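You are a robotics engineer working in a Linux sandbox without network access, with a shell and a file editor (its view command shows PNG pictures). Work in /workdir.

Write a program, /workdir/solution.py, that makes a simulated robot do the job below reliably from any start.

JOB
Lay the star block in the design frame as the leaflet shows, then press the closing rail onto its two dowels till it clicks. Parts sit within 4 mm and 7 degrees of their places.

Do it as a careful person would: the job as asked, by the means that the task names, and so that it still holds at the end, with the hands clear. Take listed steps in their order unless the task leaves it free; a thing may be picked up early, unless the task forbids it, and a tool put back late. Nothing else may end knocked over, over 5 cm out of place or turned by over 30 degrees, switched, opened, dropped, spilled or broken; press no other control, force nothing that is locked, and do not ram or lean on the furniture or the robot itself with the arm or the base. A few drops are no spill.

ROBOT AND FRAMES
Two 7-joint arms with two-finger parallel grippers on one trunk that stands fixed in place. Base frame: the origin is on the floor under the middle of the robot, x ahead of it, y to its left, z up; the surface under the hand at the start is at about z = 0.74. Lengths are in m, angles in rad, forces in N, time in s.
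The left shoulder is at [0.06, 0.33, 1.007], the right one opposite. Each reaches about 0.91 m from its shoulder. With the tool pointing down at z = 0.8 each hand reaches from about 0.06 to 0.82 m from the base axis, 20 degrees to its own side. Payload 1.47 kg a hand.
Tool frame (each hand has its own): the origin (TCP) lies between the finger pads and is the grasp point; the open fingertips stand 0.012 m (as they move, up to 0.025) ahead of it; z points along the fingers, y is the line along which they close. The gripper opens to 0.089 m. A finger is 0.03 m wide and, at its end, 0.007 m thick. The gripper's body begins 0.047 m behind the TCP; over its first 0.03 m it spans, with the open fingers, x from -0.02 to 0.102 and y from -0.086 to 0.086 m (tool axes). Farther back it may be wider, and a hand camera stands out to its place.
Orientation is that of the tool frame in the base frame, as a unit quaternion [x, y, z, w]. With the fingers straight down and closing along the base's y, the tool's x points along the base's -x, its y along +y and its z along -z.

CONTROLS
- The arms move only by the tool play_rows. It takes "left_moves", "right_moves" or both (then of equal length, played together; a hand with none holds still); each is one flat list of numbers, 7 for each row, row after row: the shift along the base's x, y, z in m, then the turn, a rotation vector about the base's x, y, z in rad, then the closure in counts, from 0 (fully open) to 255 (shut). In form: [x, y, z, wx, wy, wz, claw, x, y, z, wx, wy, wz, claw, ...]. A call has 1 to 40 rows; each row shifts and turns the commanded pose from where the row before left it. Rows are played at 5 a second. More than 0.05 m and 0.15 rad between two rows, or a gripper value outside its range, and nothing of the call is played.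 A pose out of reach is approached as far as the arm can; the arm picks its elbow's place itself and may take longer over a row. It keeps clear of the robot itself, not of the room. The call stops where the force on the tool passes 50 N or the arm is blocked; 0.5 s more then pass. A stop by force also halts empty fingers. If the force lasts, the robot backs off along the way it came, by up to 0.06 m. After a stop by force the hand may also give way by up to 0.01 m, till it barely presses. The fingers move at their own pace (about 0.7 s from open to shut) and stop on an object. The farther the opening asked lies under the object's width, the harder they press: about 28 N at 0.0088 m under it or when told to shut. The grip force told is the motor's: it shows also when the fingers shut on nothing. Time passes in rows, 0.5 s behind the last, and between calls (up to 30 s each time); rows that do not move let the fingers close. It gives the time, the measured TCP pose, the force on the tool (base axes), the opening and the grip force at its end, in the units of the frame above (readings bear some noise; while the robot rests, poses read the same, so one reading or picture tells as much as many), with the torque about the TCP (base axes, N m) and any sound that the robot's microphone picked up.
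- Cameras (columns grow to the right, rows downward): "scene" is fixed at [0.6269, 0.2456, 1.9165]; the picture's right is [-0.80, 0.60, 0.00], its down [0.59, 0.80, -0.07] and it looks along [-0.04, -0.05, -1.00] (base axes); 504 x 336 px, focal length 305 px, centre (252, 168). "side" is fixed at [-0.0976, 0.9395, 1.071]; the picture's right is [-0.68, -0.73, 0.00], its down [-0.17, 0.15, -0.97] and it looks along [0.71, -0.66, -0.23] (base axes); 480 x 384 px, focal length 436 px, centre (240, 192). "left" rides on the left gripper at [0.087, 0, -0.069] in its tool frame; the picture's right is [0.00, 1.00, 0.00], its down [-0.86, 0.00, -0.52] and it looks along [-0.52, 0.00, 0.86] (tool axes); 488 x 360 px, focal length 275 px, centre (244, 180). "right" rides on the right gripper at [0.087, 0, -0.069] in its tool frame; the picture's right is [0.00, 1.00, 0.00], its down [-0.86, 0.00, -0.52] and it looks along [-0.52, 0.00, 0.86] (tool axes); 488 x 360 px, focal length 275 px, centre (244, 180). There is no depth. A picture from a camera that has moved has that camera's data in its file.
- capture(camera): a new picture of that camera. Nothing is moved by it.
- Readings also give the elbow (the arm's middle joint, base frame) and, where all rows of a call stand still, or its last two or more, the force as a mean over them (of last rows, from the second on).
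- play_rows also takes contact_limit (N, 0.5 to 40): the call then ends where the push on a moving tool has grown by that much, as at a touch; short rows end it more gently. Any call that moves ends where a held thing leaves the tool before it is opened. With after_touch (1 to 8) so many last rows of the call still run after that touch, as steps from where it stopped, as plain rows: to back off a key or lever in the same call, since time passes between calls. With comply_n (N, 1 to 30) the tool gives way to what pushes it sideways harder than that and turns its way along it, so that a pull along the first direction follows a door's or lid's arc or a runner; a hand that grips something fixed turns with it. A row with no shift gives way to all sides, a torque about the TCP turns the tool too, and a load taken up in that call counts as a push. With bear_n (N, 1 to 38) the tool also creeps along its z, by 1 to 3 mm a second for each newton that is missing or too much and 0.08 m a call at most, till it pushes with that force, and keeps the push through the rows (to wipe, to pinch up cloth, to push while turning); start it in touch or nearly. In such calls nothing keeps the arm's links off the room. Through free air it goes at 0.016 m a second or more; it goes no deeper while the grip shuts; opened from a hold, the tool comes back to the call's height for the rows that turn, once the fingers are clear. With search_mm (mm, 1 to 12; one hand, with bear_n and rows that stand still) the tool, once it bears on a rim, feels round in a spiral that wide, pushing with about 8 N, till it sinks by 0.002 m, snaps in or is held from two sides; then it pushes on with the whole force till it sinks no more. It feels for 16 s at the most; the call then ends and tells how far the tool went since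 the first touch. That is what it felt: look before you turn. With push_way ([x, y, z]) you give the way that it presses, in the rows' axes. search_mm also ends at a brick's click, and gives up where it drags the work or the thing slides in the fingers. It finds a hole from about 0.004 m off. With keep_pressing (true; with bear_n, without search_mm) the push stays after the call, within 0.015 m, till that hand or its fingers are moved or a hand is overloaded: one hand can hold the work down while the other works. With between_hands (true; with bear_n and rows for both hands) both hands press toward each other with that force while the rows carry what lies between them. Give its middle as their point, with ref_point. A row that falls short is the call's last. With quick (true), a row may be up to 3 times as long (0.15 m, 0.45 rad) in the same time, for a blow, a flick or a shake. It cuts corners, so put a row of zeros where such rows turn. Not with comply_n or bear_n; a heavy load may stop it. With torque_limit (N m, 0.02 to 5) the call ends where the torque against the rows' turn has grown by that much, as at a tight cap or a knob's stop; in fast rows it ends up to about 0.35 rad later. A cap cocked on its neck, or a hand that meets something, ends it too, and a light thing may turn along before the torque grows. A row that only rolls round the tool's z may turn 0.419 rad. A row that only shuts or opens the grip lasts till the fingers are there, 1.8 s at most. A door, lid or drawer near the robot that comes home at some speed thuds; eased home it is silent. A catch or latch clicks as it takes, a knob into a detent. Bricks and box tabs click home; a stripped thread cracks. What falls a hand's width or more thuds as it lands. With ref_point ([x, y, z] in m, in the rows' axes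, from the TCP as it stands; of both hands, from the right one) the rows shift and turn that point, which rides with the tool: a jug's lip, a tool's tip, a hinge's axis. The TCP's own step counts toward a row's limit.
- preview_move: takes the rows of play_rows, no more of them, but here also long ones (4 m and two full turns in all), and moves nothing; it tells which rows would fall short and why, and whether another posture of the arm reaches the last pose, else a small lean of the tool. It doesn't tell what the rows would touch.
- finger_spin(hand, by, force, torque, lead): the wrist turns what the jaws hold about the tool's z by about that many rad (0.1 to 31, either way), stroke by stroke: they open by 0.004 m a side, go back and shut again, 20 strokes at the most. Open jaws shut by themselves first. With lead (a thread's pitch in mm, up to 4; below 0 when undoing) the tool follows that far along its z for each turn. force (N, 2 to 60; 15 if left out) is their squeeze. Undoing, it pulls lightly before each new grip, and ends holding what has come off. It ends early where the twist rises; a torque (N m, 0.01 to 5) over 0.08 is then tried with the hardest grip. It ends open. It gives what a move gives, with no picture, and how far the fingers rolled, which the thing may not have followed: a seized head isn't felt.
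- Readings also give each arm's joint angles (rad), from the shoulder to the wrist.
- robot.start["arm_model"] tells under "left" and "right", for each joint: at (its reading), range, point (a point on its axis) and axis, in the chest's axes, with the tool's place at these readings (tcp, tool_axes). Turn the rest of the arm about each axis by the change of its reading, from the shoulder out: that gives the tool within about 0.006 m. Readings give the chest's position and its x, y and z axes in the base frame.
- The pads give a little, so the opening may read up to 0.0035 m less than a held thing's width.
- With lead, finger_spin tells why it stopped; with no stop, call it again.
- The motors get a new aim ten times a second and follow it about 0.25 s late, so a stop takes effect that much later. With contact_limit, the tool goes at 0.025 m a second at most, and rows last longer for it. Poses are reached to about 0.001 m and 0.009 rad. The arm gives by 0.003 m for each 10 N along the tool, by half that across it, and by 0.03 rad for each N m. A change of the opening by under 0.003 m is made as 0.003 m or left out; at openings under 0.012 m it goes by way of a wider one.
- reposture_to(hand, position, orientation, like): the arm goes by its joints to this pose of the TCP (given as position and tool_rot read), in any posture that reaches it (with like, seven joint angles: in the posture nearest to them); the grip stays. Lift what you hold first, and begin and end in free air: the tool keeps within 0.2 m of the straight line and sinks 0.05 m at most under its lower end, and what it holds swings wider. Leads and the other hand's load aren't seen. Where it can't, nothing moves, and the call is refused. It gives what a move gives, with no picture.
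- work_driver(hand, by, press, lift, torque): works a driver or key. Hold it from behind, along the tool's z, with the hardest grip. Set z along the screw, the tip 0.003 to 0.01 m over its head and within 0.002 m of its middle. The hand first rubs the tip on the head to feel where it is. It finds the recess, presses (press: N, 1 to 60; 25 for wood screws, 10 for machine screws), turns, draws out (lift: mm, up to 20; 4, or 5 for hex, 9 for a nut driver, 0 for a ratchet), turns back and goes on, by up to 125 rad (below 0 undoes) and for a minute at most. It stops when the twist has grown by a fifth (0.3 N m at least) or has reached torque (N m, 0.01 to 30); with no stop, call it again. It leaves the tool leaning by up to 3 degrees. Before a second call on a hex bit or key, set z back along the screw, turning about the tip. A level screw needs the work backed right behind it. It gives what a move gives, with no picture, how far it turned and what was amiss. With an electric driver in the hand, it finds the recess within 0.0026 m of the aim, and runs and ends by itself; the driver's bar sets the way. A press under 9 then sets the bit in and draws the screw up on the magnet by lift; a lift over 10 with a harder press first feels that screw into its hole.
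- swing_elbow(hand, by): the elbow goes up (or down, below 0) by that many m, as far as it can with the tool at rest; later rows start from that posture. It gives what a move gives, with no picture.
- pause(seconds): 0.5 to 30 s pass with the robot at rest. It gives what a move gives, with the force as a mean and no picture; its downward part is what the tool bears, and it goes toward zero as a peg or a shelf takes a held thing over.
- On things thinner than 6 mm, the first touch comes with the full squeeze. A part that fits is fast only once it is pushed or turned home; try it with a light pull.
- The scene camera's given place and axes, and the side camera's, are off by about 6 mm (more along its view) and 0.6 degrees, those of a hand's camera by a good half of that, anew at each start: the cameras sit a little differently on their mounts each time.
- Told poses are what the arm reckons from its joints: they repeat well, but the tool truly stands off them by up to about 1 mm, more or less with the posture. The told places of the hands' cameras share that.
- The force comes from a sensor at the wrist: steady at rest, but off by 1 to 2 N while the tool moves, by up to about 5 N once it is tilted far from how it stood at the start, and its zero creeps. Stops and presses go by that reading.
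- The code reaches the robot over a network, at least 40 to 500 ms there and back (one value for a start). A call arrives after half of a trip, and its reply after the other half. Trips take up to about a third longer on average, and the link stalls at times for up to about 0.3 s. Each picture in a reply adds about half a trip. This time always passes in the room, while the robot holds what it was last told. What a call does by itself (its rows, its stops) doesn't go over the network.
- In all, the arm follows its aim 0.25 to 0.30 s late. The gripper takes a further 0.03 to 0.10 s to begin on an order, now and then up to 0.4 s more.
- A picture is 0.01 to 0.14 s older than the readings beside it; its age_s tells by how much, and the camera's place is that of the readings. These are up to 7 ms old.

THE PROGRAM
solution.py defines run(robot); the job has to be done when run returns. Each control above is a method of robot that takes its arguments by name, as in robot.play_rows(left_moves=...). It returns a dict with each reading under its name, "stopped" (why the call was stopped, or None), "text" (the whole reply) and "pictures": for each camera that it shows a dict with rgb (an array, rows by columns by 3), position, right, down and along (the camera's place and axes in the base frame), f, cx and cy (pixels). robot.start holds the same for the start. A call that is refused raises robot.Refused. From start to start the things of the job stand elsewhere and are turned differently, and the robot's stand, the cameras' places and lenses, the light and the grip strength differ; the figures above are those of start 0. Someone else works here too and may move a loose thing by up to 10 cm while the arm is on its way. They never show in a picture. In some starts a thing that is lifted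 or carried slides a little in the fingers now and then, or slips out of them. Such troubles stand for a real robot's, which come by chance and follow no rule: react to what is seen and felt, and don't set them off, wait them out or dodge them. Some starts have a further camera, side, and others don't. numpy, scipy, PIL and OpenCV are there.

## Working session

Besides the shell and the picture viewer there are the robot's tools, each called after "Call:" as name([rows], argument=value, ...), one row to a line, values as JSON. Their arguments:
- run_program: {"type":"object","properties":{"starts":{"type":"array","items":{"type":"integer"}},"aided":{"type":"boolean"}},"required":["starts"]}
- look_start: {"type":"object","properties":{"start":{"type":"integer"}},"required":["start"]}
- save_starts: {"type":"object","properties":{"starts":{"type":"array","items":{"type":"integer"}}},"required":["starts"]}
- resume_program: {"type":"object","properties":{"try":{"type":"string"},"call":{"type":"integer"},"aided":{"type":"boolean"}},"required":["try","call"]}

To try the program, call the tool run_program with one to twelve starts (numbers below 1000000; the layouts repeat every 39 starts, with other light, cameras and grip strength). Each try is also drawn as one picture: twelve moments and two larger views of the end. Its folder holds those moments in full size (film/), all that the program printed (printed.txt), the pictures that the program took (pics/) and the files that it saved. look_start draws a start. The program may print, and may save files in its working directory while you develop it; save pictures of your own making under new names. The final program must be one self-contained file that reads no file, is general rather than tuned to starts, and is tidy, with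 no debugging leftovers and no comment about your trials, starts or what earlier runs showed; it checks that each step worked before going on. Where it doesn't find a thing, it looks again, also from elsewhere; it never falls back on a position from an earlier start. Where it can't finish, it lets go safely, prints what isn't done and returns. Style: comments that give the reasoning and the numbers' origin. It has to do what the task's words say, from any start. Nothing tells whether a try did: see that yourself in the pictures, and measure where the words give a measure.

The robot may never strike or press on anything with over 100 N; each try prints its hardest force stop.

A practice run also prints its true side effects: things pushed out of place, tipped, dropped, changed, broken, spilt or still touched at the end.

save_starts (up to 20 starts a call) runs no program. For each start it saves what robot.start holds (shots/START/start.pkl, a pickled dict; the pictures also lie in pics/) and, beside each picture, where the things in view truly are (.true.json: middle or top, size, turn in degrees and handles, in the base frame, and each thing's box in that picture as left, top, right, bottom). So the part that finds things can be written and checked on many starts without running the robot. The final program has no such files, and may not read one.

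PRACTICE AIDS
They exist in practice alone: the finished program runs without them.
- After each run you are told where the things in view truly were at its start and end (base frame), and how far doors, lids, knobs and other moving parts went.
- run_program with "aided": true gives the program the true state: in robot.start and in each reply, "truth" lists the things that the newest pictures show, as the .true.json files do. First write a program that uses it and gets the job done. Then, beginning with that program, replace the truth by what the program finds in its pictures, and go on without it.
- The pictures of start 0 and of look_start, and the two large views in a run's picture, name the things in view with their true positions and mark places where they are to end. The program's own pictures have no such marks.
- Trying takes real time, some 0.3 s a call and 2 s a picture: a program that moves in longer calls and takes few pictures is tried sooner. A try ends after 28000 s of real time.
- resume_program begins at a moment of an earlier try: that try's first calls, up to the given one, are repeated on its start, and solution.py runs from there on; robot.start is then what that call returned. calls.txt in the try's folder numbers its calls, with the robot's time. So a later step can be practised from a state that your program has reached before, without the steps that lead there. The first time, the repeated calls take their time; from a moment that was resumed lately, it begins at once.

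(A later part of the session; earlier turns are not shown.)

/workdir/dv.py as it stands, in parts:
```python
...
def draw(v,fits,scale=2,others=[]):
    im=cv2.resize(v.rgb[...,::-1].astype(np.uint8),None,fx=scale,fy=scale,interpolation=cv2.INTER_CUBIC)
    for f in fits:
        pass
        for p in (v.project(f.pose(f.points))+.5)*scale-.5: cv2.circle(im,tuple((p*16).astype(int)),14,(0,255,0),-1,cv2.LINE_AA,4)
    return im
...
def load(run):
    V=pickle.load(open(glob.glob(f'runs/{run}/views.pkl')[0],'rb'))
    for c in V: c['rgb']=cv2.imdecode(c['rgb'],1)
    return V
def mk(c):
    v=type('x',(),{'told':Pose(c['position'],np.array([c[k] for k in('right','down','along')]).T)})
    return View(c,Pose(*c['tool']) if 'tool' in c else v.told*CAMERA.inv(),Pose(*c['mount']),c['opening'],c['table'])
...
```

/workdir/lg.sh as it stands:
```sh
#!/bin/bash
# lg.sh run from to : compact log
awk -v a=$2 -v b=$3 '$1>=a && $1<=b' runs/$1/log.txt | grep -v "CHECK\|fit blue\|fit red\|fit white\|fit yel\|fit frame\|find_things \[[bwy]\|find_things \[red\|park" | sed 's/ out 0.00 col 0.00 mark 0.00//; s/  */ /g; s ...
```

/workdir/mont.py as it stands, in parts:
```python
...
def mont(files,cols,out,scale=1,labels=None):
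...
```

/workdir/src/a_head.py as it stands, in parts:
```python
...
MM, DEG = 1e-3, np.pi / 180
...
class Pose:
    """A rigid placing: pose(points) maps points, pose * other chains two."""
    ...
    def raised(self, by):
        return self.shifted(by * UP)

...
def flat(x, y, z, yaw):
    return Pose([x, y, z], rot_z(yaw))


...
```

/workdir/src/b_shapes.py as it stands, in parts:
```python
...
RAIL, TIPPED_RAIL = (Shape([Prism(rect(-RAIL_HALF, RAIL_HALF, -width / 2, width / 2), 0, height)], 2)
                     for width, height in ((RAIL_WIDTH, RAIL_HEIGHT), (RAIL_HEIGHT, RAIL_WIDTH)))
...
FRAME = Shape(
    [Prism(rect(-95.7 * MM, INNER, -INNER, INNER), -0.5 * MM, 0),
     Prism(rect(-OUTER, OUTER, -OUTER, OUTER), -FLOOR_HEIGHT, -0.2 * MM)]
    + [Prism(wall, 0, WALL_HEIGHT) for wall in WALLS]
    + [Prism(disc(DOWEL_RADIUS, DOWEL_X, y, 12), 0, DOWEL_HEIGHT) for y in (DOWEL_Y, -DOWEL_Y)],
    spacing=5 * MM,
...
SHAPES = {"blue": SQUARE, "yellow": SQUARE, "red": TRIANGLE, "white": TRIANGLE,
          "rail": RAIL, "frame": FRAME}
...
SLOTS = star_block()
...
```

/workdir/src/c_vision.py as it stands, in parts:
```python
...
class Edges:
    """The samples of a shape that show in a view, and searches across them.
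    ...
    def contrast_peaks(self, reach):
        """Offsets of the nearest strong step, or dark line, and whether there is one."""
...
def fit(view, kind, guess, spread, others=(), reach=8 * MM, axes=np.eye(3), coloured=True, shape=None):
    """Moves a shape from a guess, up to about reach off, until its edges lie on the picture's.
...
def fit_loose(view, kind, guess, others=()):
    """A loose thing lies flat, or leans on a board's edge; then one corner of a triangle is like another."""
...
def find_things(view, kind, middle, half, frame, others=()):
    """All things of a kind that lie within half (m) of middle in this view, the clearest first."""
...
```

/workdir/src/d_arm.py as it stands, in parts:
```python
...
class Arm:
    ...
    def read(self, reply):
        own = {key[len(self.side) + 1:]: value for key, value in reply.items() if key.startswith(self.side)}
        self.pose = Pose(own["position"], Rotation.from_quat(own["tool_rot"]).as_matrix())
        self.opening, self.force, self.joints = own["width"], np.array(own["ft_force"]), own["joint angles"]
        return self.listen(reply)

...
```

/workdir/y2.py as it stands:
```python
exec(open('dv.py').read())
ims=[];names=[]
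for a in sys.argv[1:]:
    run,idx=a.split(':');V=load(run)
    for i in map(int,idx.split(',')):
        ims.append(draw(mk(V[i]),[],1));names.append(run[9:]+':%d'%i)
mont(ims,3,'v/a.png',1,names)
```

```bash
cd /workdir && grep -h "fit frame" runs/02[4-9]*/log.txt | awk '{for(i=1;i<=NF;i++){if($i=="sup")s=$(i+1); if($i=="n")n=$(i+1)}; print s,n}' > /tmp/s.txt; python3 - <<'E'
import numpy as np
a=np.loadtxt('/tmp/s.txt');print(len(a))
for lo,hi in((0,30),(30,60),(60,100),(100,200),(200,999)):
    m=(a[:,1]>=lo)&(a[:,1]<hi)
    if m.any():print(lo,hi,m.sum(),np.percentile(a[m,0],[0,1,5,25,50,75]))
E
grep -H "fit frame" runs/02[4-9]*/log.txt | awk '{for(i=1;i<=NF;i++){if($i=="sup")s=$(i+1)}; if(s<0.5)print}' | cut -c1-170 | head -40; python3 y2.py 027_start77:6,7,8 029_start83:8,9,10; head -40 runs/027_start77/log.txt | cut -c1-200
```

```text
955
0 30 10 [0.8    0.8135 0.8675 0.95   0.965  0.97  ]
30 60 25 [0.37  0.418 0.586 0.77  0.87  0.91 ]
60 100 153 [0.16  0.18  0.492 0.76  0.86  0.9  ]
100 200 514 [0.06   0.46   0.58   0.7425 0.83   0.87  ]
200 999 253 [0.51  0.6   0.676 0.77  0.83  0.87 ]
runs/025_start76/log.txt: 472.1      fit frame [603.8  59.7 758.6] y0.0 t0.0 sup 0.48 out 0.00 col 0.00 mark 0.00 share 0.00 n 64
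runs/025_start90/log.txt: 647.2      fit frame [662.1  58.  759.7] y1.8 t0.0 sup 0.32 out 0.00 col 0.17 mark 0.00 share 0.43 n 161
runs/025_start90/log.txt: 649.9      fit frame [641.9  57.6 758.5] y1.9 t0.1 sup 0.44 out 0.00 col 0.02 mark 0.00 share 0.35 n 143
runs/025_start90/log.txt: 652.0      fit frame [642.3  57.5 758.7] y2.0 t0.0 sup 0.46 out 0.00 col 0.02 mark 0.00 share 0.35 n 142
runs/025_start90/log.txt: 654.6      fit frame [642.3  57.4 759. ] y1.9 t0.1 sup 0.47 out 0.00 col 0.02 mark 0.00 share 0.34 n 141
runs/026_start1/log.txt: 146.3      fit frame [570.3 165.9 759.3] y-0.7 t0.0 sup 0.16 out 0.00 col 0.00 mark 0.00 share 0.34 n 76
runs/026_start1/log.txt: 173.6      fit frame [565.8 160.4 759.1] y-0.6 t0.1 sup 0.45 out 0.00 col 0.00 mark 0.00 share 0.35 n 80
runs/026_start1/log.txt: 187.3      fit frame [566.6 163.9 758.6] y0.1 t0.2 sup 0.40 out 0.00 col 0.00 mark 0.00 share 0.34 n 77
runs/026_start1/log.txt: 222.9      fit frame [563.4 157.6 758.9] y1.1 t0.1 sup 0.44 out 0.00 col 0.00 mark 0.00 share 0.34 n 79
runs/026_start1/log.txt: 264.6      fit frame [565.7 155.8 758.8] y1.8 t0.2 sup 0.43 out 0.00 col 0.00 mark 0.00 share 0.33 n 78
runs/026_start1/log.txt: 304.8      fit frame [566.3 151.3 759.3] y2.1 t0.0 sup 0.18 out 0.00 col 0.00 mark 0.00 share 0.34 n 71
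runs/026_start12/log.txt: 243.3      fit frame [647.3  58.6 759.1] y2.0 t0.0 sup 0.18 out 0.00 col 0.00 mark 0.00 share 0.36 n 78
runs/026_start2/log.txt: 219.0      fit frame [603.7  22.8 758.6] y-1.0 t0.0 sup 0.06 out 0.00 col 0.02 mark 0.00 share 0.54 n 138
runs/026_start2/log.txt: 260.3      fit frame [599.8  25.5 760. ] y-1.5 t0.2 sup 0.46 out 0.00 col 0.00 mark 0.00 share 0.51 n 134
runs/026_start3/log.txt: 220.1      fit frame [641.8  72.2 760.6] y-2.4 t0.3 sup 0.47 out 0.00 col 0.02 mark 0.00 share 0.48 n 148
runs/026_start7/log.txt: 215.4      fit frame [582.4  14.9 758.9] y-5.4 t0.2 sup 0.43 out 0.00 col 0.02 mark 0.00 share 0.46 n 119
runs/026_start7/log.txt: 256.6      fit frame [583.6  18.5 759.5] y-6.2 t0.1 sup 0.44 out 0.00 col 0.03 mark 0.00 share 0.46 n 118
runs/029_start83/log.txt: 566.0      fit frame [626.6  53.7 757.6] y-3.1 t0.2 sup 0.37 out 0.00 col 0.00 mark 0.00 share 0.00 n 55
 474.0 FREE
 476.6   move left [ 340.9  244.2 1073.8] y-17.0 t31.0 err [-0.5 -0.1 -0.3] 0.2 w 0.0
 476.6   look 0 left
 479.3   move left [ 429.5  556.7 1073.8] y31.5 t31.0 err [-0.1  0.8 -0.6] 0.2 w 0.0
 479.3   look 1 left
 481.6   move left [ 637.7  391.3 1073.8] y6.0 t31.0 err [ 0.2 -0.7  0.2] 0.1 w 0.0
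 481.6   look 2 left
 481.6   park left  [-0.1 -0.  -0.   2.  -0.   0.6  0. ]
 484.3   move left [ 330.  560. 1050.] y40.4 t0.0 err [-0.7 -0.2  0.6] 0.2 w 0.0
 487.0   move right [ 340.9 -244.2 1073.8] y17.0 t31.0 err [-0.1  0.3 -0.1] 0.5 w 0.0
 487.0   look 3 right
 489.8   move right [ 669.1 -197.6 1073.8] y12.3 t31.0 err [ 0.1 -0.3 -0.3] 0.5 w 0.0
 489.8   look 4 right
 489.8      find_frame frame [658.  125.6 757.5] y7.9 t0.4 sup 0.87 out 0.00 col 0.00 mark 0.00 share 0.00 n 150
 489.8      find_frame frame [656.5 125.3 756.6] y8.1 t0.2 sup 0.72 out 0.00 col 0.00 mark 0.00 share 0.00 n 246
 489.8      find_frame frame [658.8 129.6 759. ] y7.8 t0.2 sup 0.64 out 0.00 col 0.00 mark 0.00 share 0.00 n 201
 489.8      find_things [blue [585.4 182.2 761.7] y8.1 t2.6 sup 0.84 out 0.99 col 0.98 mark 0.98 share 0.92 n 96]
 489.8      find_things [red [603.6 132.9 763.7] y-172.0 t6.6 sup 0.71 out 0.80 col 0.99 mark 0.85 share 0.74 n 72]
 489.8      find_things [white [583.  103.7 760.6] y8.2 t1.3 sup 0.88 out 0.99 col 0.99 mark 1.00 share 0.78 n 78, white [634.1 202.9 761.8] y-81.8 t6.0 sup 0.87 out 0.95 col 0.98 mark 0.95 share 0.63
 489.8      find_things [blue [728.5  74.7 761.1] y8.6 t0.6 sup 0.92 out 0.88 col 0.99 mark 0.94 share 0.89 n 97, blue [586.7 183.8 762.2] y7.4 t1.5 sup 0.91 out 0.87 col 0.99 mark 0.95 share 0.91 n 9
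 489.8      find_things [red [708.6 124.7 762.4] y6.1 t0.2 sup 0.82 out 0.84 col 1.00 mark 0.91 share 0.82 n 83, red [605.6 134.5 761.5] y-171.1 t4.2 sup 0.81 out 0.78 col 1.00 mark 1.00 share 0.78 n 
 489.8      find_things [white [634.2 204.2 761.9] y-81.3 t0.8 sup 0.80 out 0.92 col 1.00 mark 1.00 share 0.80 n 85, white [730.4 153.9 762.1] y-172.2 t1.1 sup 0.82 out 0.90 col 0.99 mark 0.99 share 0
 489.8      find_things [rail [888.7 392.4 743.5] y165.8 t0.0 sup 0.91 out 0.93 col 0.98 mark 0.87 share 0.79 n 52]
 489.8      find_things [blue [730.3  71.6 761.8] y8.2 t1.0 sup 0.91 out 1.00 col 0.99 mark 0.93 share 0.91 n 92, blue [605.6  56.3 761.3] y7.1 t2.8 sup 0.88 out 0.94 col 0.98 mark 0.93 share 0.91 n 9
 489.8      find_things [yellow [661.2 128.1 760.5] y8.2 t5.5 sup 0.79 out 0.85 col 0.97 mark 0.89 share 0.70 n 74]
 489.8      find_things [red [711.5 120.4 763.3] y7.0 t1.6 sup 0.82 out 0.87 col 0.99 mark 0.95 share 0.78 n 83, red [608.5 134.  761.5] y-172.7 t1.5 sup 0.80 out 0.85 col 1.00 mark 0.99 share 0.75 n 
 489.8      find_things [white [586.8 102.5 762.8] y8.5 t1.9 sup 0.89 out 0.92 col 0.98 mark 1.00 share 0.76 n 85, white [683.6  50.9 762.1] y98.5 t2.2 sup 0.85 out 0.92 col 0.99 mark 0.99 share 0.76 
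 489.8 SURVEY frame [658.  126.9 759.2] y7.8 t0.0 leaflet [884.   98.3 740.2] y1.8 t0.0 r
 489.8 INSPECT
 489.8   park right  [ 0.2  0.1 -0.   1.8  0.   0.7 -0. ]
 516.7   move right [ 330. -560. 1050.] y-40.4 t0.0 err [-1.1  0.3 -0.2] 0.2 w 0.0
 520.2   move left [625.8 137.8 923.5] y-18.8 t20.0 err [ 0.2 -0.5 -0.6] 0.2 w 88.8
 520.2   look 5 left
 520.2      fit frame [657.3 127.2 759.7] y8.1 t0.0 sup 0.81 out 0.00 col 0.00 mark 0.00 share 0.00 n 236
 520.2      find_frame frame [657.3 127.2 759.7] y8.1 t0.1 sup 0.81 out 0.00 col 0.00 mark 0.00 share 0.00 n 236
 520.2      fit frame [657.3 127.2 759.7] y8.1 t0.1 sup 0.81 out 0.00 col 0.00 mark 0.00 share 0.00 n 236
 520.2      fit frame [657.3 127.2 759.8] y8.1 t0.1 sup 0.81 out 0.00 col 0.00 mark 0.00 share 0.00 n 236
 520.2      fit blue [710.9 199.7 759.7] y8.1 t0.5 sup 0.95 out 0.95 col 0.94 mark 1.00 share 1.00 n 97
 520.2   CHECK 0 True [-0.3  0.6  0. ] y0.0 t0.0
 520.2      fit blue [728.9  73.  760.8] y8.1 t0.3 sup 0.91 out 0.93 col 0.95 mark 1.00 share 1.00 n 96
```

```bash
cd /workdir && ./lg.sh 027_start77 520 640 170 | head -70; cat > y11.py <<'E'
exec(open('dv.py').read())
V=load('027_start77');v=mk(V[6])
fr=flat(.6573,.1272,.759,8.1*DEG)
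print(find_things(v,'rail',np.array([.889,.392,.74]),.14,fr))
f=fit_loose(v,'rail',flat(.8887,.3924,.7435,165.8*DEG));print(f)
mont([draw(v,[f],2)],1,'v/b.png',1,['6'])
E
python3 y11.py
```

```text
 520.2 move left [625.8 137.8 923.5] y-18.8 t20.0 w 88.8
[5] 520.2 find_frame frame [657.3 127.2 759.7] y8.1 t0.1 sup 0.81
 520.2 LAY 13 rail loose r
 525.7 move left [776.8 420.7 866.4] y-14.2 t15.0 w 35.5
[6] 525.7 SETBACK no rail part is to be seen within reach
 525.7 FREE
 529.5 move left [ 297.5 300.3 1073.8] y-7.1 t31.0 w 0.0
[7] 532.1 move left [ 396.6 616.4 1073.8] y40.4 t31.0 w 0.0
[8] 534.4 move left [ 598.9 451.8 1073.8] y12.7 t31.0 w 0.0
[9] 536.9 move left [ 330. 560. 1050.] y40.4 t0.0 w 0.0
 539.9 move right [ 307.5 -190.6 1073.8] y29.4 t31.0 w 0.0
[10] 542.5 move right [ 631.2 -136.5 1073.8] y18.7 t31.0 w 0.0
[11] 542.5 find_frame frame [656.7 125.7 757.9] y8.0 t0.3 sup 0.68 out 0.00 col 0.94 mark 0.00
 542.5 find_frame frame [659.3 128.2 759.5] y7.8 t0.5 sup 0.79
 542.5 find_things [rail [889.8 392.3 744.7] y165.8 t1.6 sup 0.92 out 0.90 col 1.00 mark 0.68]
 542.5 SURVEY frame [658.3 127.6 759.2] y8.1 t0.0 leaflet [883.4 107.3 740.2] y2.1 t0.0 r
 542.5 INSPECT
 566.2 move right [ 330. -560. 1050.] y-40.4 t0.0 w 0.0
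 569.6 move left [626.1 138.5 923.5] y-18.7 t20.0 w 88.8
[12] 569.6 find_frame frame [657.3 127.2 759.4] y8.1 t0.1 sup 0.82
 569.6 LAY 13 rail loose r
 575.7 move left [781.3 419.7 870.9] y-14.2 t13.4 w 35.5
[13] 575.7 find_things [rail [889. 391.9 742.1] y165.9 t0.2 sup 0.88 out 0.95 col 0.96 mark 1.00]
 575.7 PICK rail left cost 4.0 pitch 15 twist -21>-67 roll 0 [889. 391.9 742.1] y165.9 t0.2 to [553.7 112.6 759.2] y98.1 t0.0
 577.8 move left [791.9 416.2 806.7] y-14.1 t15.2 w 35.5
[14] 577.8 fit_loose rail [890.6 391.8 741.5] y165.9 t0.8 sup 0.88 out 0.95 col 1.00 mark 1.00
 581.1 feel free [0.3 0.6 0.5] F [ 0.6 -0.4 0.3] w 35.5
 582.3 grip w 19.9 [ 0.6 -0.6 0.1]
 583.7 move left [801.5 414.8 829.5] y-14.1 t15.0 w 19.9
[15] 583.7 fit_held rail [897.2 390. 791.4] y166.4 t2.8 sup 0.71 out 1.00 col 1.00 mark 1.00
 585.4 move left [681.1 409.7 828.7] y-13.8 t15.3 w 19.9
 588.1 move left [540.3 209. 835. ] y-82.1 t12.6 w 19.9
[16] 588.1 fit_held rail [554.6 108.9 794.4] y98.0 t1.5 sup 0.94 out 1.00 col 1.00 mark 1.00
 589.5 move left [538.6 211.5 813.4] y-81.8 t14.1 w 19.9
[17] 589.5 fit_held rail [551. 109.6 775.9] y97.9 t1.5 sup 0.98 out 0.93 col 1.00 mark 1.00
 590.8 move left [538.5 214.8 810.4] y-81.8 t15.5 w 19.9
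[18] 590.8 fit_held rail [553.3 112.7 774.5] y98.2 t0.3 sup 0.97 out 1.00 col 1.00 mark 1.00
 592.0 move left [538. 214.1 811. ] y-81.7 t15.4 w 19.9
[19] 592.0 fit_held rail [551.4 110.1 775.7] y97.8 t0.6 sup 0.99 out 1.00 col 1.00 mark 1.00
 595.4 feel TOUCH [ 0.6 -0.9 6. ] F [ 0.5 -1.3 1.4] w 19.9
 596.4 feel TOUCH [4.8 0.7 0. ] F [ 0.8 -1.2 0.4] w 19.9
 598.0 feel TOUCH [0. 0. 5.] F [ 0.7 -1.1 0.7] w 19.9
 600.7 move left [535.5 239.4 882.9] y-81.7 t15.9 w 27.1
[20] 600.7 fit rail [552.3 110.8 759.5] y98.0 t0.5 sup 0.85 out 0.51 col 1.00 mark 1.00
 600.7 PRESS 0
 602.5 move left [555.6 112.9 839.3] y-81.9 t0.0 w 0.0
 603.6 move left [555.6 112.9 815.3] y-81.9 t0.0 w 0.0
 606.1 feel TOUCH [ 0.7 -0.1 5.4] F [ 0.5 -0.6 0.9] w 0.0
 608.9 bear [3.4 0.1 5.1] [552.1 112.6 800.5] None
 610.1 press F [1.1 1.2 9.3] [552.1 112.5 800.4]
 611.3 press F [ 0. 1. 12.8] [552.1 112.5 800.2]
 612.4 press F [-1.6 2.1 16.8] [552.2 112.5 800.1]
 613.6 SOUND heard: snap
 613.6 press F [-2.5 1.7 19.2] [552.2 112.5 799. ]
 616.3 move left [555.6 112.9 889.3] y-81.9 t0.0 w 0.0
 616.3 height -0.3
 616.3 INSPECT
 619.1 move left [626.1 138.5 923.5] y-18.7 t20.0 w 88.8
[21] 619.1 find_frame frame [657.5 127.2 759.6] y8.0 t0.3 sup 0.84
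 619.1 fit rail [552.7 112.1 759.2] y98.1 t0.2 sup 0.98 out 1.00 col 1.00 mark 1.00
 619.1 find_things [rail [553.4 111.1 760.1] y97.7 t0.7 sup 0.93 out 1.00 col 1.00 mark 1.00]
 619.1 FREE
 625.6 move left [ 330. 560. 1050.] y40.4 t0.0 w 88.8
[]
rail [889.4 391.7 741.8] y166.0 t0.5 sup 0.88 out 0.95 col 0.97 mark 1.00 share 0.54 n 38
```

View /workdir/v/b.png

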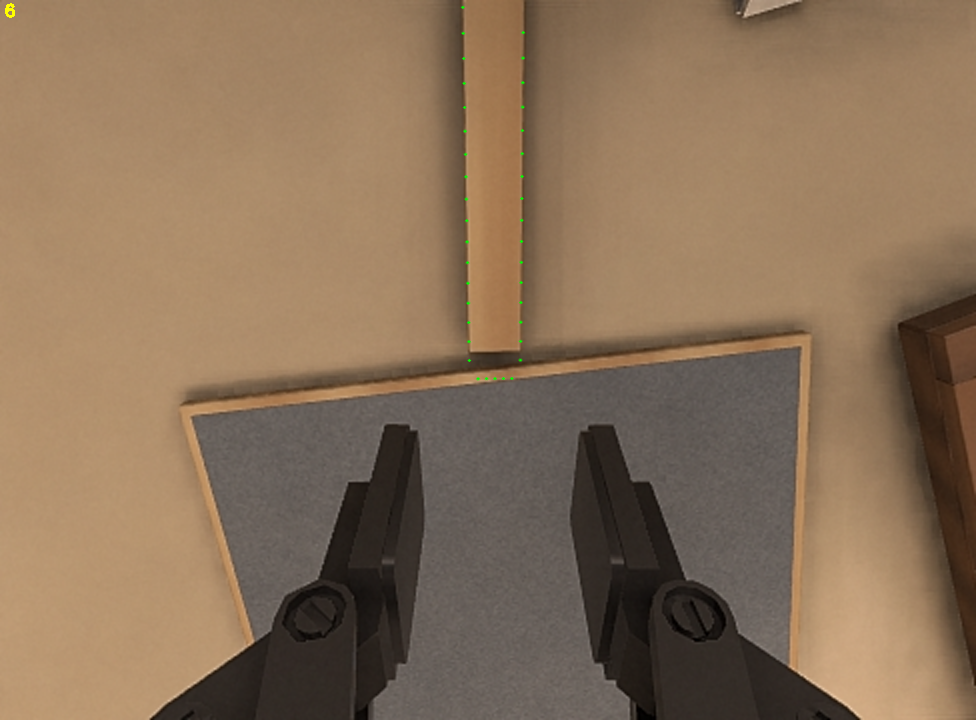

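```bash
cd /workdir && grep -B8 -A3 " 566.0      fit frame" runs/029_start83/log.txt | cut -c1-150; grep -B5 -A6 "472.1      fit frame" runs/025_start76/log.txt | cut -c1-150
```

```text
 562.8      fit_held rail [411.7  48.1 792.7] y87.1 t0.5 sup 0.85 out 1.00 col 1.00 mark 1.00 share 0.70 n 33
 564.5   move left [516.4  18.5 825.3] y-93.1 t0.6 err [-0.5 -0.1  0.2] 0.4 w 20.0
 564.5   look 9 left
 564.5      fit_held rail [518.9  59.4 792.3] y87.0 t0.3 sup 0.91 out 0.90 col 1.00 mark 1.00 share 0.70 n 35
 564.5      fit frame [626.7  54.5 759.6] y-3.0 t0.0 sup 0.53 out 0.00 col 0.00 mark 0.00 share 0.00 n 64
 566.0   move left [517.6  19.  808.6] y-93.2 t0.6 err [ 0.3  0.  -0.2] 0.1 w 20.0
 566.0   look 10 left
 566.0      fit_held rail [520.9  58.7 775.5] y87.0 t0.2 sup 0.85 out 1.00 col 1.00 mark 1.00 share 0.71 n 36
 566.0      fit frame [626.6  53.7 757.6] y-3.1 t0.2 sup 0.37 out 0.00 col 0.00 mark 0.00 share 0.00 n 55
 566.0 SETBACK the design frame is not where it was
 566.0 FREE
 567.4   move left [517.9  19.  825.9] y-93.2 t0.7 err [-0.2  0.1  0. ] 0.0 w 20.0
 470.0      fit frame [603.8  59.7 758.5] y0.4 t0.1 sup 0.59 out 0.00 col 0.00 mark 0.00 share 0.00 n 79
 470.0      fit_frame frame [603.4  61.  757.9] y0.1 t0.1 sup 0.70 out 0.00 col 0.00 mark 0.00 share 0.00 n 85
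 472.1   move left [497.1  18.4 806.7] y-89.8 t0.3 err [-0.2 -0.2  0.2] 0.3 w 19.9
 472.1   look 102 left
 472.1      fit_held rail [497.7  59.4 774.6] y-89.5 t0.3 sup 0.91 out 0.97 col 1.00 mark 0.98 share 0.69 n 36
 472.1      fit frame [603.8  59.7 758.6] y0.0 t0.0 sup 0.48 out 0.00 col 0.00 mark 0.00 share 0.00 n 64
 472.1      fit_frame frame [609.6  60.  758.7] y0.5 t0.2 sup 0.49 out 0.00 col 0.00 mark 0.00 share 0.00 n 63
 475.1   feel TOUCH [ 0.5 -0.4 12. ] F [-0.2 -0.2  0. ] w 19.9
 479.9 SOUND heard: snap
 479.9   bear [ 0.3 -0.7  0.5] [497.   18.3 791. ] stopped in row 2 (left hand): it sank and bears again, or is held from two sides; the commanded pos
 479.9   STOP stopped in row 2 (left hand): it sank and bears again, or is held from two sides; the commanded pose is now th [497.   18.3 791. ]
 481.1   feel TOUCH [4.9 0.  0.1] F [ 0.6 -0.6 -0.2] w 19.9
```

```bash
cd /workdir && cat > y12.py <<'E'
exec(open('dv.py').read())
ims=[]
for run,i,P in (('029_start83',10,flat(.6267,.0545,.7592,-3*DEG)),('025_start76',102,flat(.6038,.0597,.7586,0))):
    V=load(run);c=V[i];v=mk(c)
    others=[(RAIL,v.tool*Pose(*c['held']))]+[(SHAPES[k],P*p.raised(-MM)) for k,p in SLOTS]
    f=fit(v,'frame',P,(1.5,1.5,1,.2,.2,.4),others,1.2*MM);print(f)
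    e=Edges(v,FRAME,f.pose,others,False);off,found=e.contrast_peaks(2.0)
    im=cv2.resize((v.rgb[...,::-1]*1.3).clip(0,255).astype(np.uint8),None,fx=2,fy=2,interpolation=cv2.INTER_CUBIC)
    for p,o,fo in zip(e.uv,off,found):
        cv2.circle(im,tuple(((p+.5)*2-.5).astype(int)),2,(0,255,0) if fo and abs(o)<1 else (0,255,255) if fo else (0,0,255),-1)
    ims.append(im)
mont(ims,2,'v/b.png',1,['a','b'])
E
python3 y12.py
```

```text
frame [626.7  54.6 760.3] y-2.9 t0.1 sup 0.35 out 0.00 col 0.00 mark 0.00 share 0.00 n 45
frame [603.8  59.7 758.6] y0.0 t0.0 sup 0.49 out 0.00 col 0.00 mark 0.00 share 0.00 n 64
```

View /workdir/v/b.png

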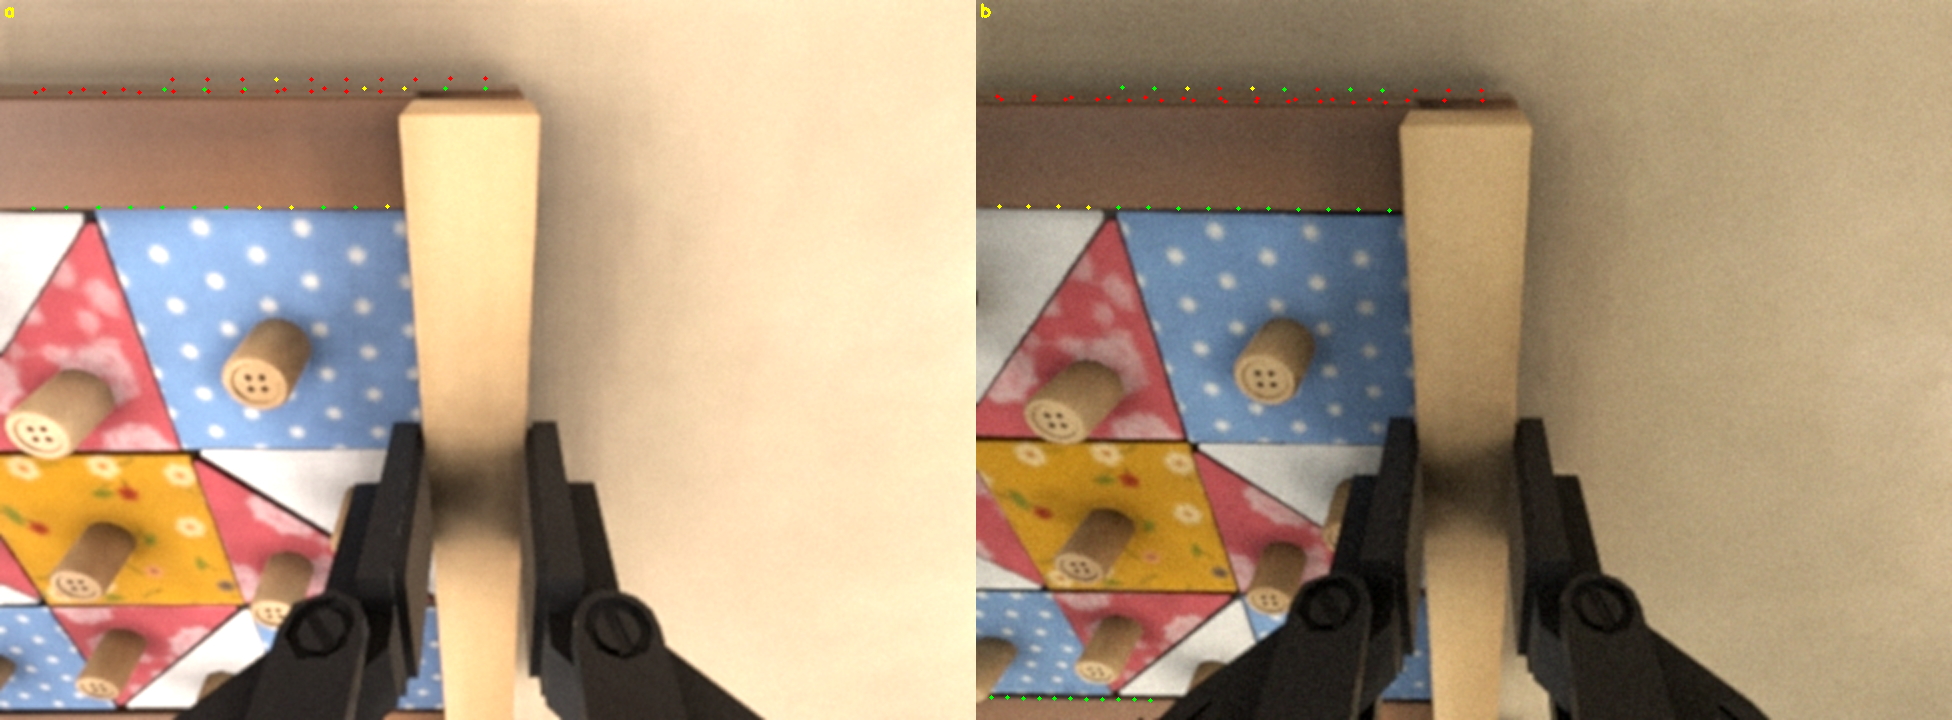

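```bash
cd /workdir && cat y3.py && python3 y3.py 2>&1 | tail -70
```

```text
exec(open('dv.py').read())
import re,os
for f in sorted(glob.glob('runs/01[2-9]_*')+glob.glob('runs/02*')):
    if not os.path.exists(f+'/log.txt'): continue
    Ls=open(f+'/log.txt').read().splitlines();V=None
    for i,l in enumerate(Ls):
        if 'PICK rail' in l and re.search(r'to \[[^\]]* 7(59|58|60)\.?\d? ?\]',l):
            seg=[]
            for m in Ls[i+1:]:
                if 'PICK' in m or 'SETBACK' in m or 'PRESS' in m: break
                seg.append(m)
            k=[j for j,m in enumerate(seg) if 'TOUCH' in m or 'feel free' in m]
            held=[j for j,m in enumerate(seg) if 'fit_held' in m]
            if len(held)<3: continue
            after=[j for j in k if j>held[2]]
            if not after: continue
            j=after[0];h=[x for x in held if x<j][-1]
            look=int([m for m in seg[:h] if ' look ' in m][-1].split()[2])
            V=V or load(f[5:]);c=V[look]
            H=Pose(*c['held']);ahead=(H.inv().p[0])*np.sign(H.R[0,0])
            mark=re.search(r'mark (\S+)',seg[h])[1]
            z=float(re.search(r'\[([^\]]*)\]',seg[j])[1].split()[2])-3
            T={tpose(t)[0]:(tpose(t)[1],t) for t in c['truth'] or []}
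            e=''
            if 'rail' in T and 'frame' in T:
                F=flat(*T['frame'][0].p,T['frame'][0].yaw+np.pi/2);r=F.inv()(T['rail'][0].p)
                e='true dx %4.1f dy %4.1f'%((r[0]-DOWEL_X)*1e3,r[1]*1e3)
            print(f[5:].ljust(12),'ahead %4.0f'%(ahead*1e3),'pitch %2.0f'%(H.tilt/DEG),'mark',mark,'touch %4.1f'%z,e,'SEARCH'*sum('bear' in m for m in seg))
013_start0   ahead   40 pitch  0 mark 1.00 touch 14.7 true dx  4.6 dy  2.5 SEARCH
013_start1   ahead   40 pitch 15 mark 1.00 touch  8.6 true dx -0.3 dy -0.9 SEARCH
013_start12  ahead   39 pitch 15 mark 1.00 touch 10.3 true dx -0.4 dy  0.6 SEARCH
013_start8   ahead   68 pitch  0 mark 0.80 touch  8.7 true dx  0.6 dy  0.3 SEARCH
015_start0   ahead   65 pitch  1 mark 1.00 touch 13.0 true dx -0.4 dy  1.3 SEARCH
015_start16  ahead   38 pitch  0 mark 0.80 touch  9.6 true dx -0.3 dy -1.0 SEARCH
015_start17  ahead   66 pitch  0 mark 1.00 touch  3.8 true dx -1.3 dy  1.0 
015_start18  ahead   38 pitch  0 mark 1.00 touch  9.1 true dx  0.6 dy -0.3 SEARCH
015_start30  ahead   65 pitch  0 mark 1.00 touch  4.4 true dx -0.3 dy  1.1 
015_start5   ahead   65 pitch  0 mark 1.00 touch  9.8 true dx -0.4 dy -0.6 SEARCH
016_start41  ahead   40 pitch  0 mark 1.00 touch  1.6 true dx -0.3 dy  0.0 
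016_start42  ahead   40 pitch  1 mark 1.00 touch  2.2 true dx -0.3 dy -0.7 
016_start43  ahead   39 pitch  0 mark 0.80 touch  3.6 true dx -1.3 dy  0.0 
016_start45  ahead   37 pitch  1 mark 1.00 touch  8.8 true dx  0.1 dy  1.8 SEARCH
016_start46  ahead   34 pitch  2 mark 1.00 touch 13.1 true dx  0.1 dy  1.8 SEARCH
016_start48  ahead   40 pitch  1 mark 1.00 touch  1.5 true dx -0.4 dy  0.6 
016_start49  ahead   40 pitch  0 mark 1.00 touch  2.3 true dx -0.4 dy -0.3 
016_start50  ahead   65 pitch  0 mark 1.00 touch 13.7 true dx  0.6 dy  1.3 SEARCH
016_start52  ahead   38 pitch 14 mark 1.00 touch 12.4 true dx  1.1 dy -0.1 SEARCH
016_start54  ahead   38 pitch  1 mark 0.60 touch 10.5 true dx -0.5 dy  0.4 SEARCH
016_start58  ahead   66 pitch  1 mark 1.00 touch 10.5 true dx  0.7 dy -0.2 SEARCH
016_start59  ahead   37 pitch 14 mark 1.00 touch  2.5 true dx -1.4 dy  0.3 
017_start60  ahead   37 pitch  1 mark 1.00 touch  3.9 true dx -0.4 dy  0.6 
017_start61  ahead   60 pitch 35 mark 1.00 touch 11.0 true dx  1.7 dy -0.6 SEARCH
017_start62  ahead   40 pitch  0 mark 1.00 touch  1.7 true dx -0.5 dy  1.2 
017_start63  ahead   63 pitch  0 mark 1.00 touch 12.7 true dx -0.3 dy  2.6 
017_start64  ahead   64 pitch  0 mark 1.00 touch  4.6 true dx -0.4 dy  2.3 
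017_start65  ahead   39 pitch  1 mark 1.00 touch  9.8 true dx  0.7 dy -0.2 SEARCH
017_start66  ahead  -54 pitch 24 mark 0.00 touch 10.2 true dx -0.3 dy -0.1 SEARCH
017_start68  ahead   38 pitch 14 mark 1.00 touch 11.6 true dx -0.3 dy  0.0 SEARCH
017_start70  ahead   38 pitch 14 mark 1.00 touch  4.2 true dx -0.8 dy  1.1 
017_start71  ahead   39 pitch  1 mark 1.00 touch  9.5 true dx  0.2 dy -0.8 SEARCH
017_start72  ahead   35 pitch 35 mark 1.00 touch 12.9 true dx -0.4 dy -0.3 SEARCH
022_start63  ahead   65 pitch  0 mark 1.00 touch  3.3 true dx -0.4 dy  1.6 
024_start1   ahead   66 pitch  1 mark 1.00 touch  2.1 true dx -1.3 dy -0.9 
024_start2   ahead   65 pitch  1 mark 0.98 touch  2.1 true dx -0.3 dy -1.0 
024_start21  ahead   65 pitch  0 mark 1.00 touch  3.1 true dx  0.6 dy  0.5 
024_start3   ahead   67 pitch  0 mark 0.98 touch  2.9 true dx -0.3 dy -0.7 
024_start7   ahead   65 pitch  1 mark 1.00 touch  3.2 true dx -0.5 dy -2.3 
024_start9   ahead   66 pitch  0 mark 1.00 touch 10.4 true dx  0.6 dy  0.5 SEARCHSEARCH
025_start73  ahead   36 pitch 25 mark 1.00 touch  1.7 true dx  0.1 dy  0.0 
025_start74  ahead   38 pitch 14 mark 1.00 touch  1.0 true dx -1.5 dy -0.4 
025_start75  ahead   37 pitch 15 mark 1.00 touch  1.8 true dx -0.9 dy  0.1 
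025_start76  ahead   41 pitch  0 mark 0.98 touch  9.0 true dx -0.3 dy  0.0 SEARCHSEARCH
025_start77  ahead  -54 pitch 26 mark 0.00 touch 12.7 true dx -1.8 dy -10.1 SEARCHSEARCHSEARCHSEARCHSEARCH
025_start77  ahead   39 pitch  0 mark 0.97 touch  1.8 true dx -1.4 dy -0.1 
025_start78  ahead   66 pitch  1 mark 1.00 touch 11.0 true dx  0.6 dy  0.3 SEARCHSEARCH
025_start79  ahead   37 pitch 16 mark 1.00 touch  7.6 true dx -0.3 dy -0.9 SEARCHSEARCH
025_start86  ahead   40 pitch  2 mark 1.00 touch  3.5 true dx -1.4 dy  1.3 
025_start90  ahead   40 pitch 14 mark 1.00 touch  7.3 true dx -1.5 dy -0.4 SEARCH
025_start92  ahead   39 pitch  2 mark 1.00 touch  3.7 true dx  0.6 dy  2.2 
025_start94  ahead   39 pitch  0 mark 1.00 touch  1.7 true dx -0.3 dy  1.0 
026_start1   ahead   38 pitch 14 mark 1.00 touch 13.8 true dx -0.3 dy -1.8 SEARCHSEARCHSEARCHSEARCHSEARCHSEARCHSEARCHSEARCHSEARCHSEARCHSEARCHSEARCHSEARCHSEARCHSEARCHSEARCHSEARCHSEARCHSEARCHSEARCHSEARCHSEARCHSEARCHSEARCHSEARCHSEARCHSEARCHSEARCHSEARCHSEARCHSEARCHSEARCHSEARCHSEARCHSEARCHSEARCHSEARCHSEARCHSEARCHSEARCHSEARCHSEARCHSEARCHSEARCHSEARCHSEARCHSEARCHSEARCHSEARCHSEARCHSEARCHSEARCHSEARCHSEARCHSEARCHSEARCHSEARCHSEARCHSEARCHSEARCHSEARCHSEARCHSEARCHSEARCHSEARCHSEARCHSEARCHSEARCHSEARCHSEARCHSEARCHSEARCHSEARCHSEARCHSEARCHSEARCHSEARCHSEARCHSEARCH
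026_start12  ahead   38 pitch 15 mark 1.00 touch  3.2 true dx -0.4 dy  1.6 SEARCHSEARCHSEARCHSEARCHSEARCHSEARCHSEARCHSEARCHSEARCHSEARCHSEARCHSEARCHSEARCHSEARCHSEARCHSEARCHSEARCHSEARCHSEARCHSEARCHSEARCHSEARCHSEARCHSEARCHSEARCHSEARCHSEARCHSEARCHSEARCHSEARCHSEARCHSEARCHSEARCHSEARCHSEARCHSEARCHSEARCHSEARCHSEARCHSEARCHSEARCHSEARCHSEARCHSEARCHSEARCHSEARCHSEARCHSEARCHSEARCHSEARCHSEARCHSEARCHSEARCHSEARCHSEARCHSEARCHSEARCHSEARCHSEARCHSEARCH
026_start2   ahead   41 pitch  0 mark 1.00 touch  4.2 true dx -0.3 dy  0.0 SEARCHSEARCHSEARCHSEARCHSEARCHSEARCHSEARCHSEARCHSEARCHSEARCHSEARCHSEARCHSEARCHSEARCHSEARCHSEARCHSEARCHSEARCHSEARCHSEARCHSEARCHSEARCHSEARCHSEARCHSEARCHSEARCHSEARCHSEARCHSEARCHSEARCHSEARCHSEARCHSEARCHSEARCHSEARCHSEARCHSEARCHSEARCHSEARCHSEARCHSEARCHSEARCHSEARCHSEARCHSEARCHSEARCHSEARCHSEARCHSEARCHSEARCHSEARCHSEARCHSEARCHSEARCHSEARCHSEARCHSEARCHSEARCHSEARCHSEARCHSEARCHSEARCHSEARCHSEARCHSEARCHSEARCHSEARCHSEARCH
026_start3   ahead   37 pitch  2 mark 0.97 touch  0.8 true dx -1.4 dy  0.3 SEARCHSEARCHSEARCHSEARCHSEARCHSEARCHSEARCHSEARCHSEARCHSEARCHSEARCHSEARCHSEARCHSEARCHSEARCHSEARCHSEARCHSEARCHSEARCHSEARCHSEARCHSEARCHSEARCHSEARCHSEARCHSEARCHSEARCHSEARCHSEARCHSEARCHSEARCHSEARCHSEARCHSEARCHSEARCHSEARCHSEARCHSEARCHSEARCHSEARCHSEARCHSEARCHSEARCHSEARCHSEARCHSEARCHSEARCHSEARCHSEARCHSEARCHSEARCHSEARCHSEARCHSEARCHSEARCHSEARCHSEARCHSEARCHSEARCHSEARCHSEARCHSEARCHSEARCHSEARCHSEARCHSEARCHSEARCHSEARCHSEARCHSEARCHSEARCHSEARCHSEARCHSEARCHSEARCHSEARCHSEARCHSEARCHSEARCHSEARCHSEARCHSEARCHSEARCHSEARCHSEARCHSEARCHSEARCHSEARCHSEARCHSEARCH
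026_start7   ahead   40 pitch  0 mark 1.00 touch  8.9 true dx -0.6 dy -1.3 SEARCHSEARCHSEARCHSEARCHSEARCHSEARCHSEARCHSEARCHSEARCHSEARCHSEARCHSEARCHSEARCHSEARCHSEARCHSEARCHSEARCHSEARCHSEARCHSEARCHSEARCHSEARCHSEARCHSEARCHSEARCHSEARCHSEARCHSEARCHSEARCHSEARCHSEARCHSEARCHSEARCHSEARCHSEARCHSEARCHSEARCHSEARCHSEARCHSEARCHSEARCHSEARCHSEARCHSEARCHSEARCHSEARCHSEARCHSEARCHSEARCHSEARCHSEARCHSEARCHSEARCHSEARCHSEARCHSEARCHSEARCHSEARCHSEARCHSEARCHSEARCHSEARCHSEARCHSEARCHSEARCHSEARCHSEARCHSEARCH
026_start9   ahead   41 pitch  1 mark 1.00 touch 10.1 true dx  0.6 dy  0.5 SEARCHSEARCHSEARCHSEARCHSEARCHSEARCHSEARCHSEARCHSEARCHSEARCHSEARCHSEARCHSEARCHSEARCHSEARCHSEARCHSEARCHSEARCHSEARCHSEARCHSEARCHSEARCHSEARCHSEARCHSEARCHSEARCHSEARCHSEARCHSEARCHSEARCHSEARCHSEARCHSEARCHSEARCHSEARCHSEARCHSEARCHSEARCHSEARCHSEARCHSEARCHSEARCHSEARCHSEARCHSEARCHSEARCHSEARCHSEARCHSEARCHSEARCHSEARCHSEARCHSEARCHSEARCHSEARCHSEARCHSEARCHSEARCHSEARCHSEARCHSEARCHSEARCHSEARCHSEARCHSEARCHSEARCHSEARCHSEARCHSEARCHSEARCHSEARCHSEARCHSEARCHSEARCHSEARCHSEARCHSEARCHSEARCHSEARCHSEARCHSEARCHSEARCHSEARCHSEARCHSEARCHSEARCHSEARCHSEARCH
027_start77  ahead -103 pitch 15 mark 1.00 touch  3.0 true dx -1.4 dy -0.1 
029_start83  ahead   64 pitch  1 mark 1.00 touch  2.8 true dx -0.4 dy -0.6 
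```

```bash
cd /workdir && cat tests/wig.py; cat tests/resume.py | head -30; cat mkres.py; for r in 025_start76 025_start78 025_start79 024_start9 025_start90; do echo == $r; grep -A45 "PICK rail" runs/$r/log.txt | grep "feel\|bear\|SOUND\|STOP" | cut -c1-150 | head -9; done
```

```text
_missing = Job.missing
Job.missing = lambda j: [s for s in _missing(j) if s == RAIL_STEP]
class Fin(Exception): pass
def _tr():
    T = {t["name"]: t for t in _T["truth"]}
    F, r = T.get("design frame"), T.get("closing rail")
    if not F or not r: return None, None
    Fp = flat(*F["centre"], F["yaw"] * DEG + np.pi / 2)
    return Fp, Fp.inv()(np.array(r["centre"])) - [DOWEL_X, 0, 0]
def _lower(j, arm, frame, entry):
    rng = np.random.default_rng(int(abs(j.frame.p[0]) * 1e5))
    def z(): return (frame.inv() * arm.pose * arm.held).p[2] * 1e3
    for trial in range(12):
        off = np.r_[rng.normal(size=2) * 1.3 * MM, 0]; dyaw = rng.normal() * 0.25 * DEG
        e = entry.shifted(off) * flat(0, 0, 0, dyaw)
        frame = j.hover(arm, frame, e.raised(16 * MM))
        F0, r0 = _tr(); p0 = frame.p.copy()
        arm.feel(frame * e.raised(-3 * MM) * arm.held.inv(), 7, 1.5 * MM)
        zs = [z()]
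        if zs[-1] > 5:
            arm.send(STILL * 2, bear_n=7); zs.append(z())
        path = np.array([[0, 0], [-3, 0], [0, 3], [0, -3], [3, 0], [-2, 2], [-2, -2], [2, -2], [2, 2], [0, 0]]) * MM
        for s in np.diff(path, axis=0):
            if zs[-1] <= 5: break
            arm.send([(*(frame.R[:, :2] @ s / 4), 0, 0, 0)] * 4 + STILL, bear_n=7); zs.append(z())
        if j.clicked(): L("TRIAL clicked", off * 1e3, np.array(zs)); raise Fin
        arm.glide(arm.pose.raised(18 * MM - zs[-1] * MM), 3 * MM)
        frame = j.sight(arm)
        F1, _ = _tr()
        L("TRIAL off", off[:2] * 1e3, "yaw %.1f" % (dyaw / DEG), "true", r0[:2] * 1e3 if r0 is not None else None, "z", np.array(zs), "drag", (F1.p - F0.p)[:2] * 1e3 if F0 and F1 else None, (frame.p - p0)[:2] * 1e3)
    raise Fin
Job.lower = _lower


_S = {474.0: {'frame': [0.658, 0.1269, 0.7592, 0.13614], 'leaflet': [0.8814, 0.103, 0.74, -0.01745], 'mounts': [[-0.0028, -0.0007, -0.0053, 0.00175, 0.00175, -0.0], [0.0028, -0.0033, -0.0033, 0.00349, -0.0, -0.00349]], 'bias': [-0.001, -0.0004, 0.0001], 'n': 13}, 608.0: {'frame': [0.6527, 0.0566, 0.7595, 0.05061], 'leaflet': [0.8304, 0.0749, 0.74, 0.00175], 'mounts': [[-0.0041, 0.0012, -0.0033, 0.00175, -0.00175, -0.00175], [-0.0033, 0.0007, -0.0028, -0.0, 0.00175, 0.00175]], 'bias': [-0.0006, 0.0024, -0.0006], 'n': 14}, 494.0: {'frame': [0.6248, 0.0541, 0.7593, -0.05411], 'leaflet': [0.8203, 0.0418, 0.74, -0.00349], 'mounts': [[0.0022, 0.0005, 0.0032, 0.0, 0.00175, -0.00175], [0.0024, -0.0013, -0.0021, 0.0, 0.00349, -0.0]], 'bias': [0.0018, 0.0001, -0.0002], 'n': 13}}
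_init0 = Job.__init__
def _init1(job, robot):
    _init0(job, robot); s = _S[min(_S, key=lambda t: abs(t - robot.start["t"]))]
    job.frame, job.leaflet = flat(*s["frame"]), flat(*s["leaflet"])
    job.laid = {k: aim_for(k) for k in range(s["n"])}
    for arm, m, b in zip(job.arms, s["mounts"], (s["bias"], [0, 0, 0])): arm.mount, arm.bias = Pose(m[:3], rot(m[3:])), np.array(b)
Job.__init__ = _init1
# mkres.py run:time:nlaid ... -> tests/resume.py
import sys,re,pickle,numpy as np
S={}
for a in sys.argv[1:]:
    run,t,n=a.split(':');L=open(f'runs/{run}/log.txt').read().splitlines()
    arr=lambda s:[np.array(x.split(),float) for x in re.findall(r'\[([^\]]*)\]',s)]
    M=[l for l in L if 'MOUNT' in l];r,l=M[1],M[3];sv=[x for x in L if 'SURVEY' in x][0]
    yaw=lambda s:[float(y) for y in re.findall(r' y(-?[\d.]+)',s)]
    S[float(t)]=dict(frame=[*arr(r)[2]/1e3,np.radians(yaw(r)[0])],leaflet=[*arr(sv)[1]/1e3,np.radians(yaw(sv)[1])],
      mounts=[[*arr(x)[0]/1e3,*np.radians(arr(x)[1])] for x in(l,r)],bias=list((arr(l)[2]-arr(r)[2])/1e3),n=int(n))
S={k:{a:np.array(b).round(5).tolist() for a,b in v.items()} for k,v in S.items()}
open('tests/resume.py','w').write('''

_S = %r
_init0 = Job.__init__
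def _init1(job, robot):
    _init0(job, robot); s = _S[min(_S, key=lambda t: abs(t - robot.start["t"]))]
    job.frame, job.leaflet = flat(*s["frame"]), flat(*s["leaflet"])
    job.laid = {k: aim_for(k) for k in range(s["n"])}
    for arm, m, b in zip(job.arms, s["mounts"], (s["bias"], [0, 0, 0])): arm.mount, arm.bias = Pose(m[:3], rot(m[3:])), np.array(b)
Job.__init__ = _init1
'''%S)
== 025_start76
 463.8   feel free [-0.8  0.3 -0.4] F [ 0.1 -0.4 -0.4] w 36.1
 475.1   feel TOUCH [ 0.5 -0.4 12. ] F [-0.2 -0.2  0. ] w 19.9
 479.9 SOUND heard: snap
 479.9   bear [ 0.3 -0.7  0.5] [497.   18.3 791. ] stopped in row 2 (left hand): it sank and bears again, or is held from two sides; the commanded pos
 479.9   STOP stopped in row 2 (left hand): it sank and bears again, or is held from two sides; the commanded pose is now th [497.   18.3 791. ]
 481.1   feel TOUCH [4.9 0.  0.1] F [ 0.6 -0.6 -0.2] w 19.9
 482.8   feel TOUCH [0. 0. 5.] F [ 0.1 -0.4  0.1] w 19.9
== 025_start78
 473.4   feel TOUCH [-1.2 -0.6  3.2] F [0.  0.4 0. ] w 31.1
 490.6   feel TOUCH [ 1.2  0.3 13.1] F [ 0.5  0.4 -0.8] w 21.6
 502.0   feel free [ 0.5 -0.2  0.1] F [ 0.4  0.5 -0.1] w 36.4
 510.7   feel TOUCH [ 0.5 -0.9 14. ] F [0.1 0.7 0.3] w 19.9
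 516.0   bear [0.3 1.3 3.4] [489.4 148.  794.2] stopped in row 2 (left hand): it sank and bears again, or is held from two sides; the commanded pose i
 516.0   STOP stopped in row 2 (left hand): it sank and bears again, or is held from two sides; the commanded pose is now th [489.4 148.  794.2]
 517.4   feel TOUCH [ 4.8 -0.3  0.1] F [1.3 0.5 1.2] w 19.9
 519.0   feel TOUCH [ 0.1 -0.3  5. ] F [0.4 0.7 2.1] w 19.9
 527.5   feel TOUCH [ 0.2 -0.7  3.6] F [0.5 0.6 0.3] w 0.0
== 025_start79
 487.8   feel free [ 0.5 -0.2  0.1] F [ 0.4 -0.2  0.5] w 35.5
 500.9   feel TOUCH [-0.5  0.2 10.6] F [ 1.7 -0.4 -0.3] w 20.0
 508.0 SOUND heard: snap
 508.0   bear [0.4 0.  1. ] [465.5 130.5 796.4] stopped in row 2 (left hand): it sank and bears again, or is held from two sides; the commanded pose i
 508.0   STOP stopped in row 2 (left hand): it sank and bears again, or is held from two sides; the commanded pose is now th [465.5 130.5 796.4]
 509.3   feel TOUCH [ 5. -0. -0.] F [ 0.9 -0.2  0.8] w 20.0
 511.1   feel TOUCH [ 0.  -0.1  5. ] F [ 0.4 -0.1  1.4] w 20.0
== 024_start9
 102.3   feel free [-0.2  0.2 -0.1] F [ 0.6 -0.1  0.7] w 35.9
 122.7   feel free [0.6 0.  0.7] F [ 1.2  0.2 -0.6] w 35.3
 143.7   feel TOUCH [0.3 0.5 5.2] F [ 0.3  0.2 -0.9] w 16.0
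 172.6   feel free [ 0.4 -0.7 -0.2] F [ 0.3 -0.1 -0.3] w 36.3
 193.4   feel free [ 0.8 -0.5 -1.2] F [ 0.6  0.  -0.1] w 35.9
 214.3   feel free [1.1 0.1 0.3] F [0.3 0.1 0.3] w 19.9
 276.0   feel free [ 0.2 -0.9  0.2] F [ 0.3 -0.1  0.5] w 35.9
 289.8   feel TOUCH [ 0.  -0.9 13.4] F [0. 0. 1.] w 19.9
 295.3   bear [-0.4  1.1  2.7] [472.8 -61.6 794.5] stopped in row 2 (left hand): it sank and bears again, or is held from two sides; the commanded pos
== 025_start90
 576.7   feel free [ 0.8  0.7 -0.3] F [-1.2 -0.2 -0.6] w 35.8
 588.8   feel TOUCH [ 0.7  0.  10.3] F [-1.1  0.4 -0.8] w 19.8
 601.4   bear [-0.7  2.8  9.3] [538.2  12.8 795. ] None
 602.7   feel TOUCH [5.  0.3 0.1] F [-0.8  0.4  0.5] w 19.8
 604.8   feel TOUCH [0.1 0.1 5. ] F [-1.1  0.4  0.3] w 19.8
```

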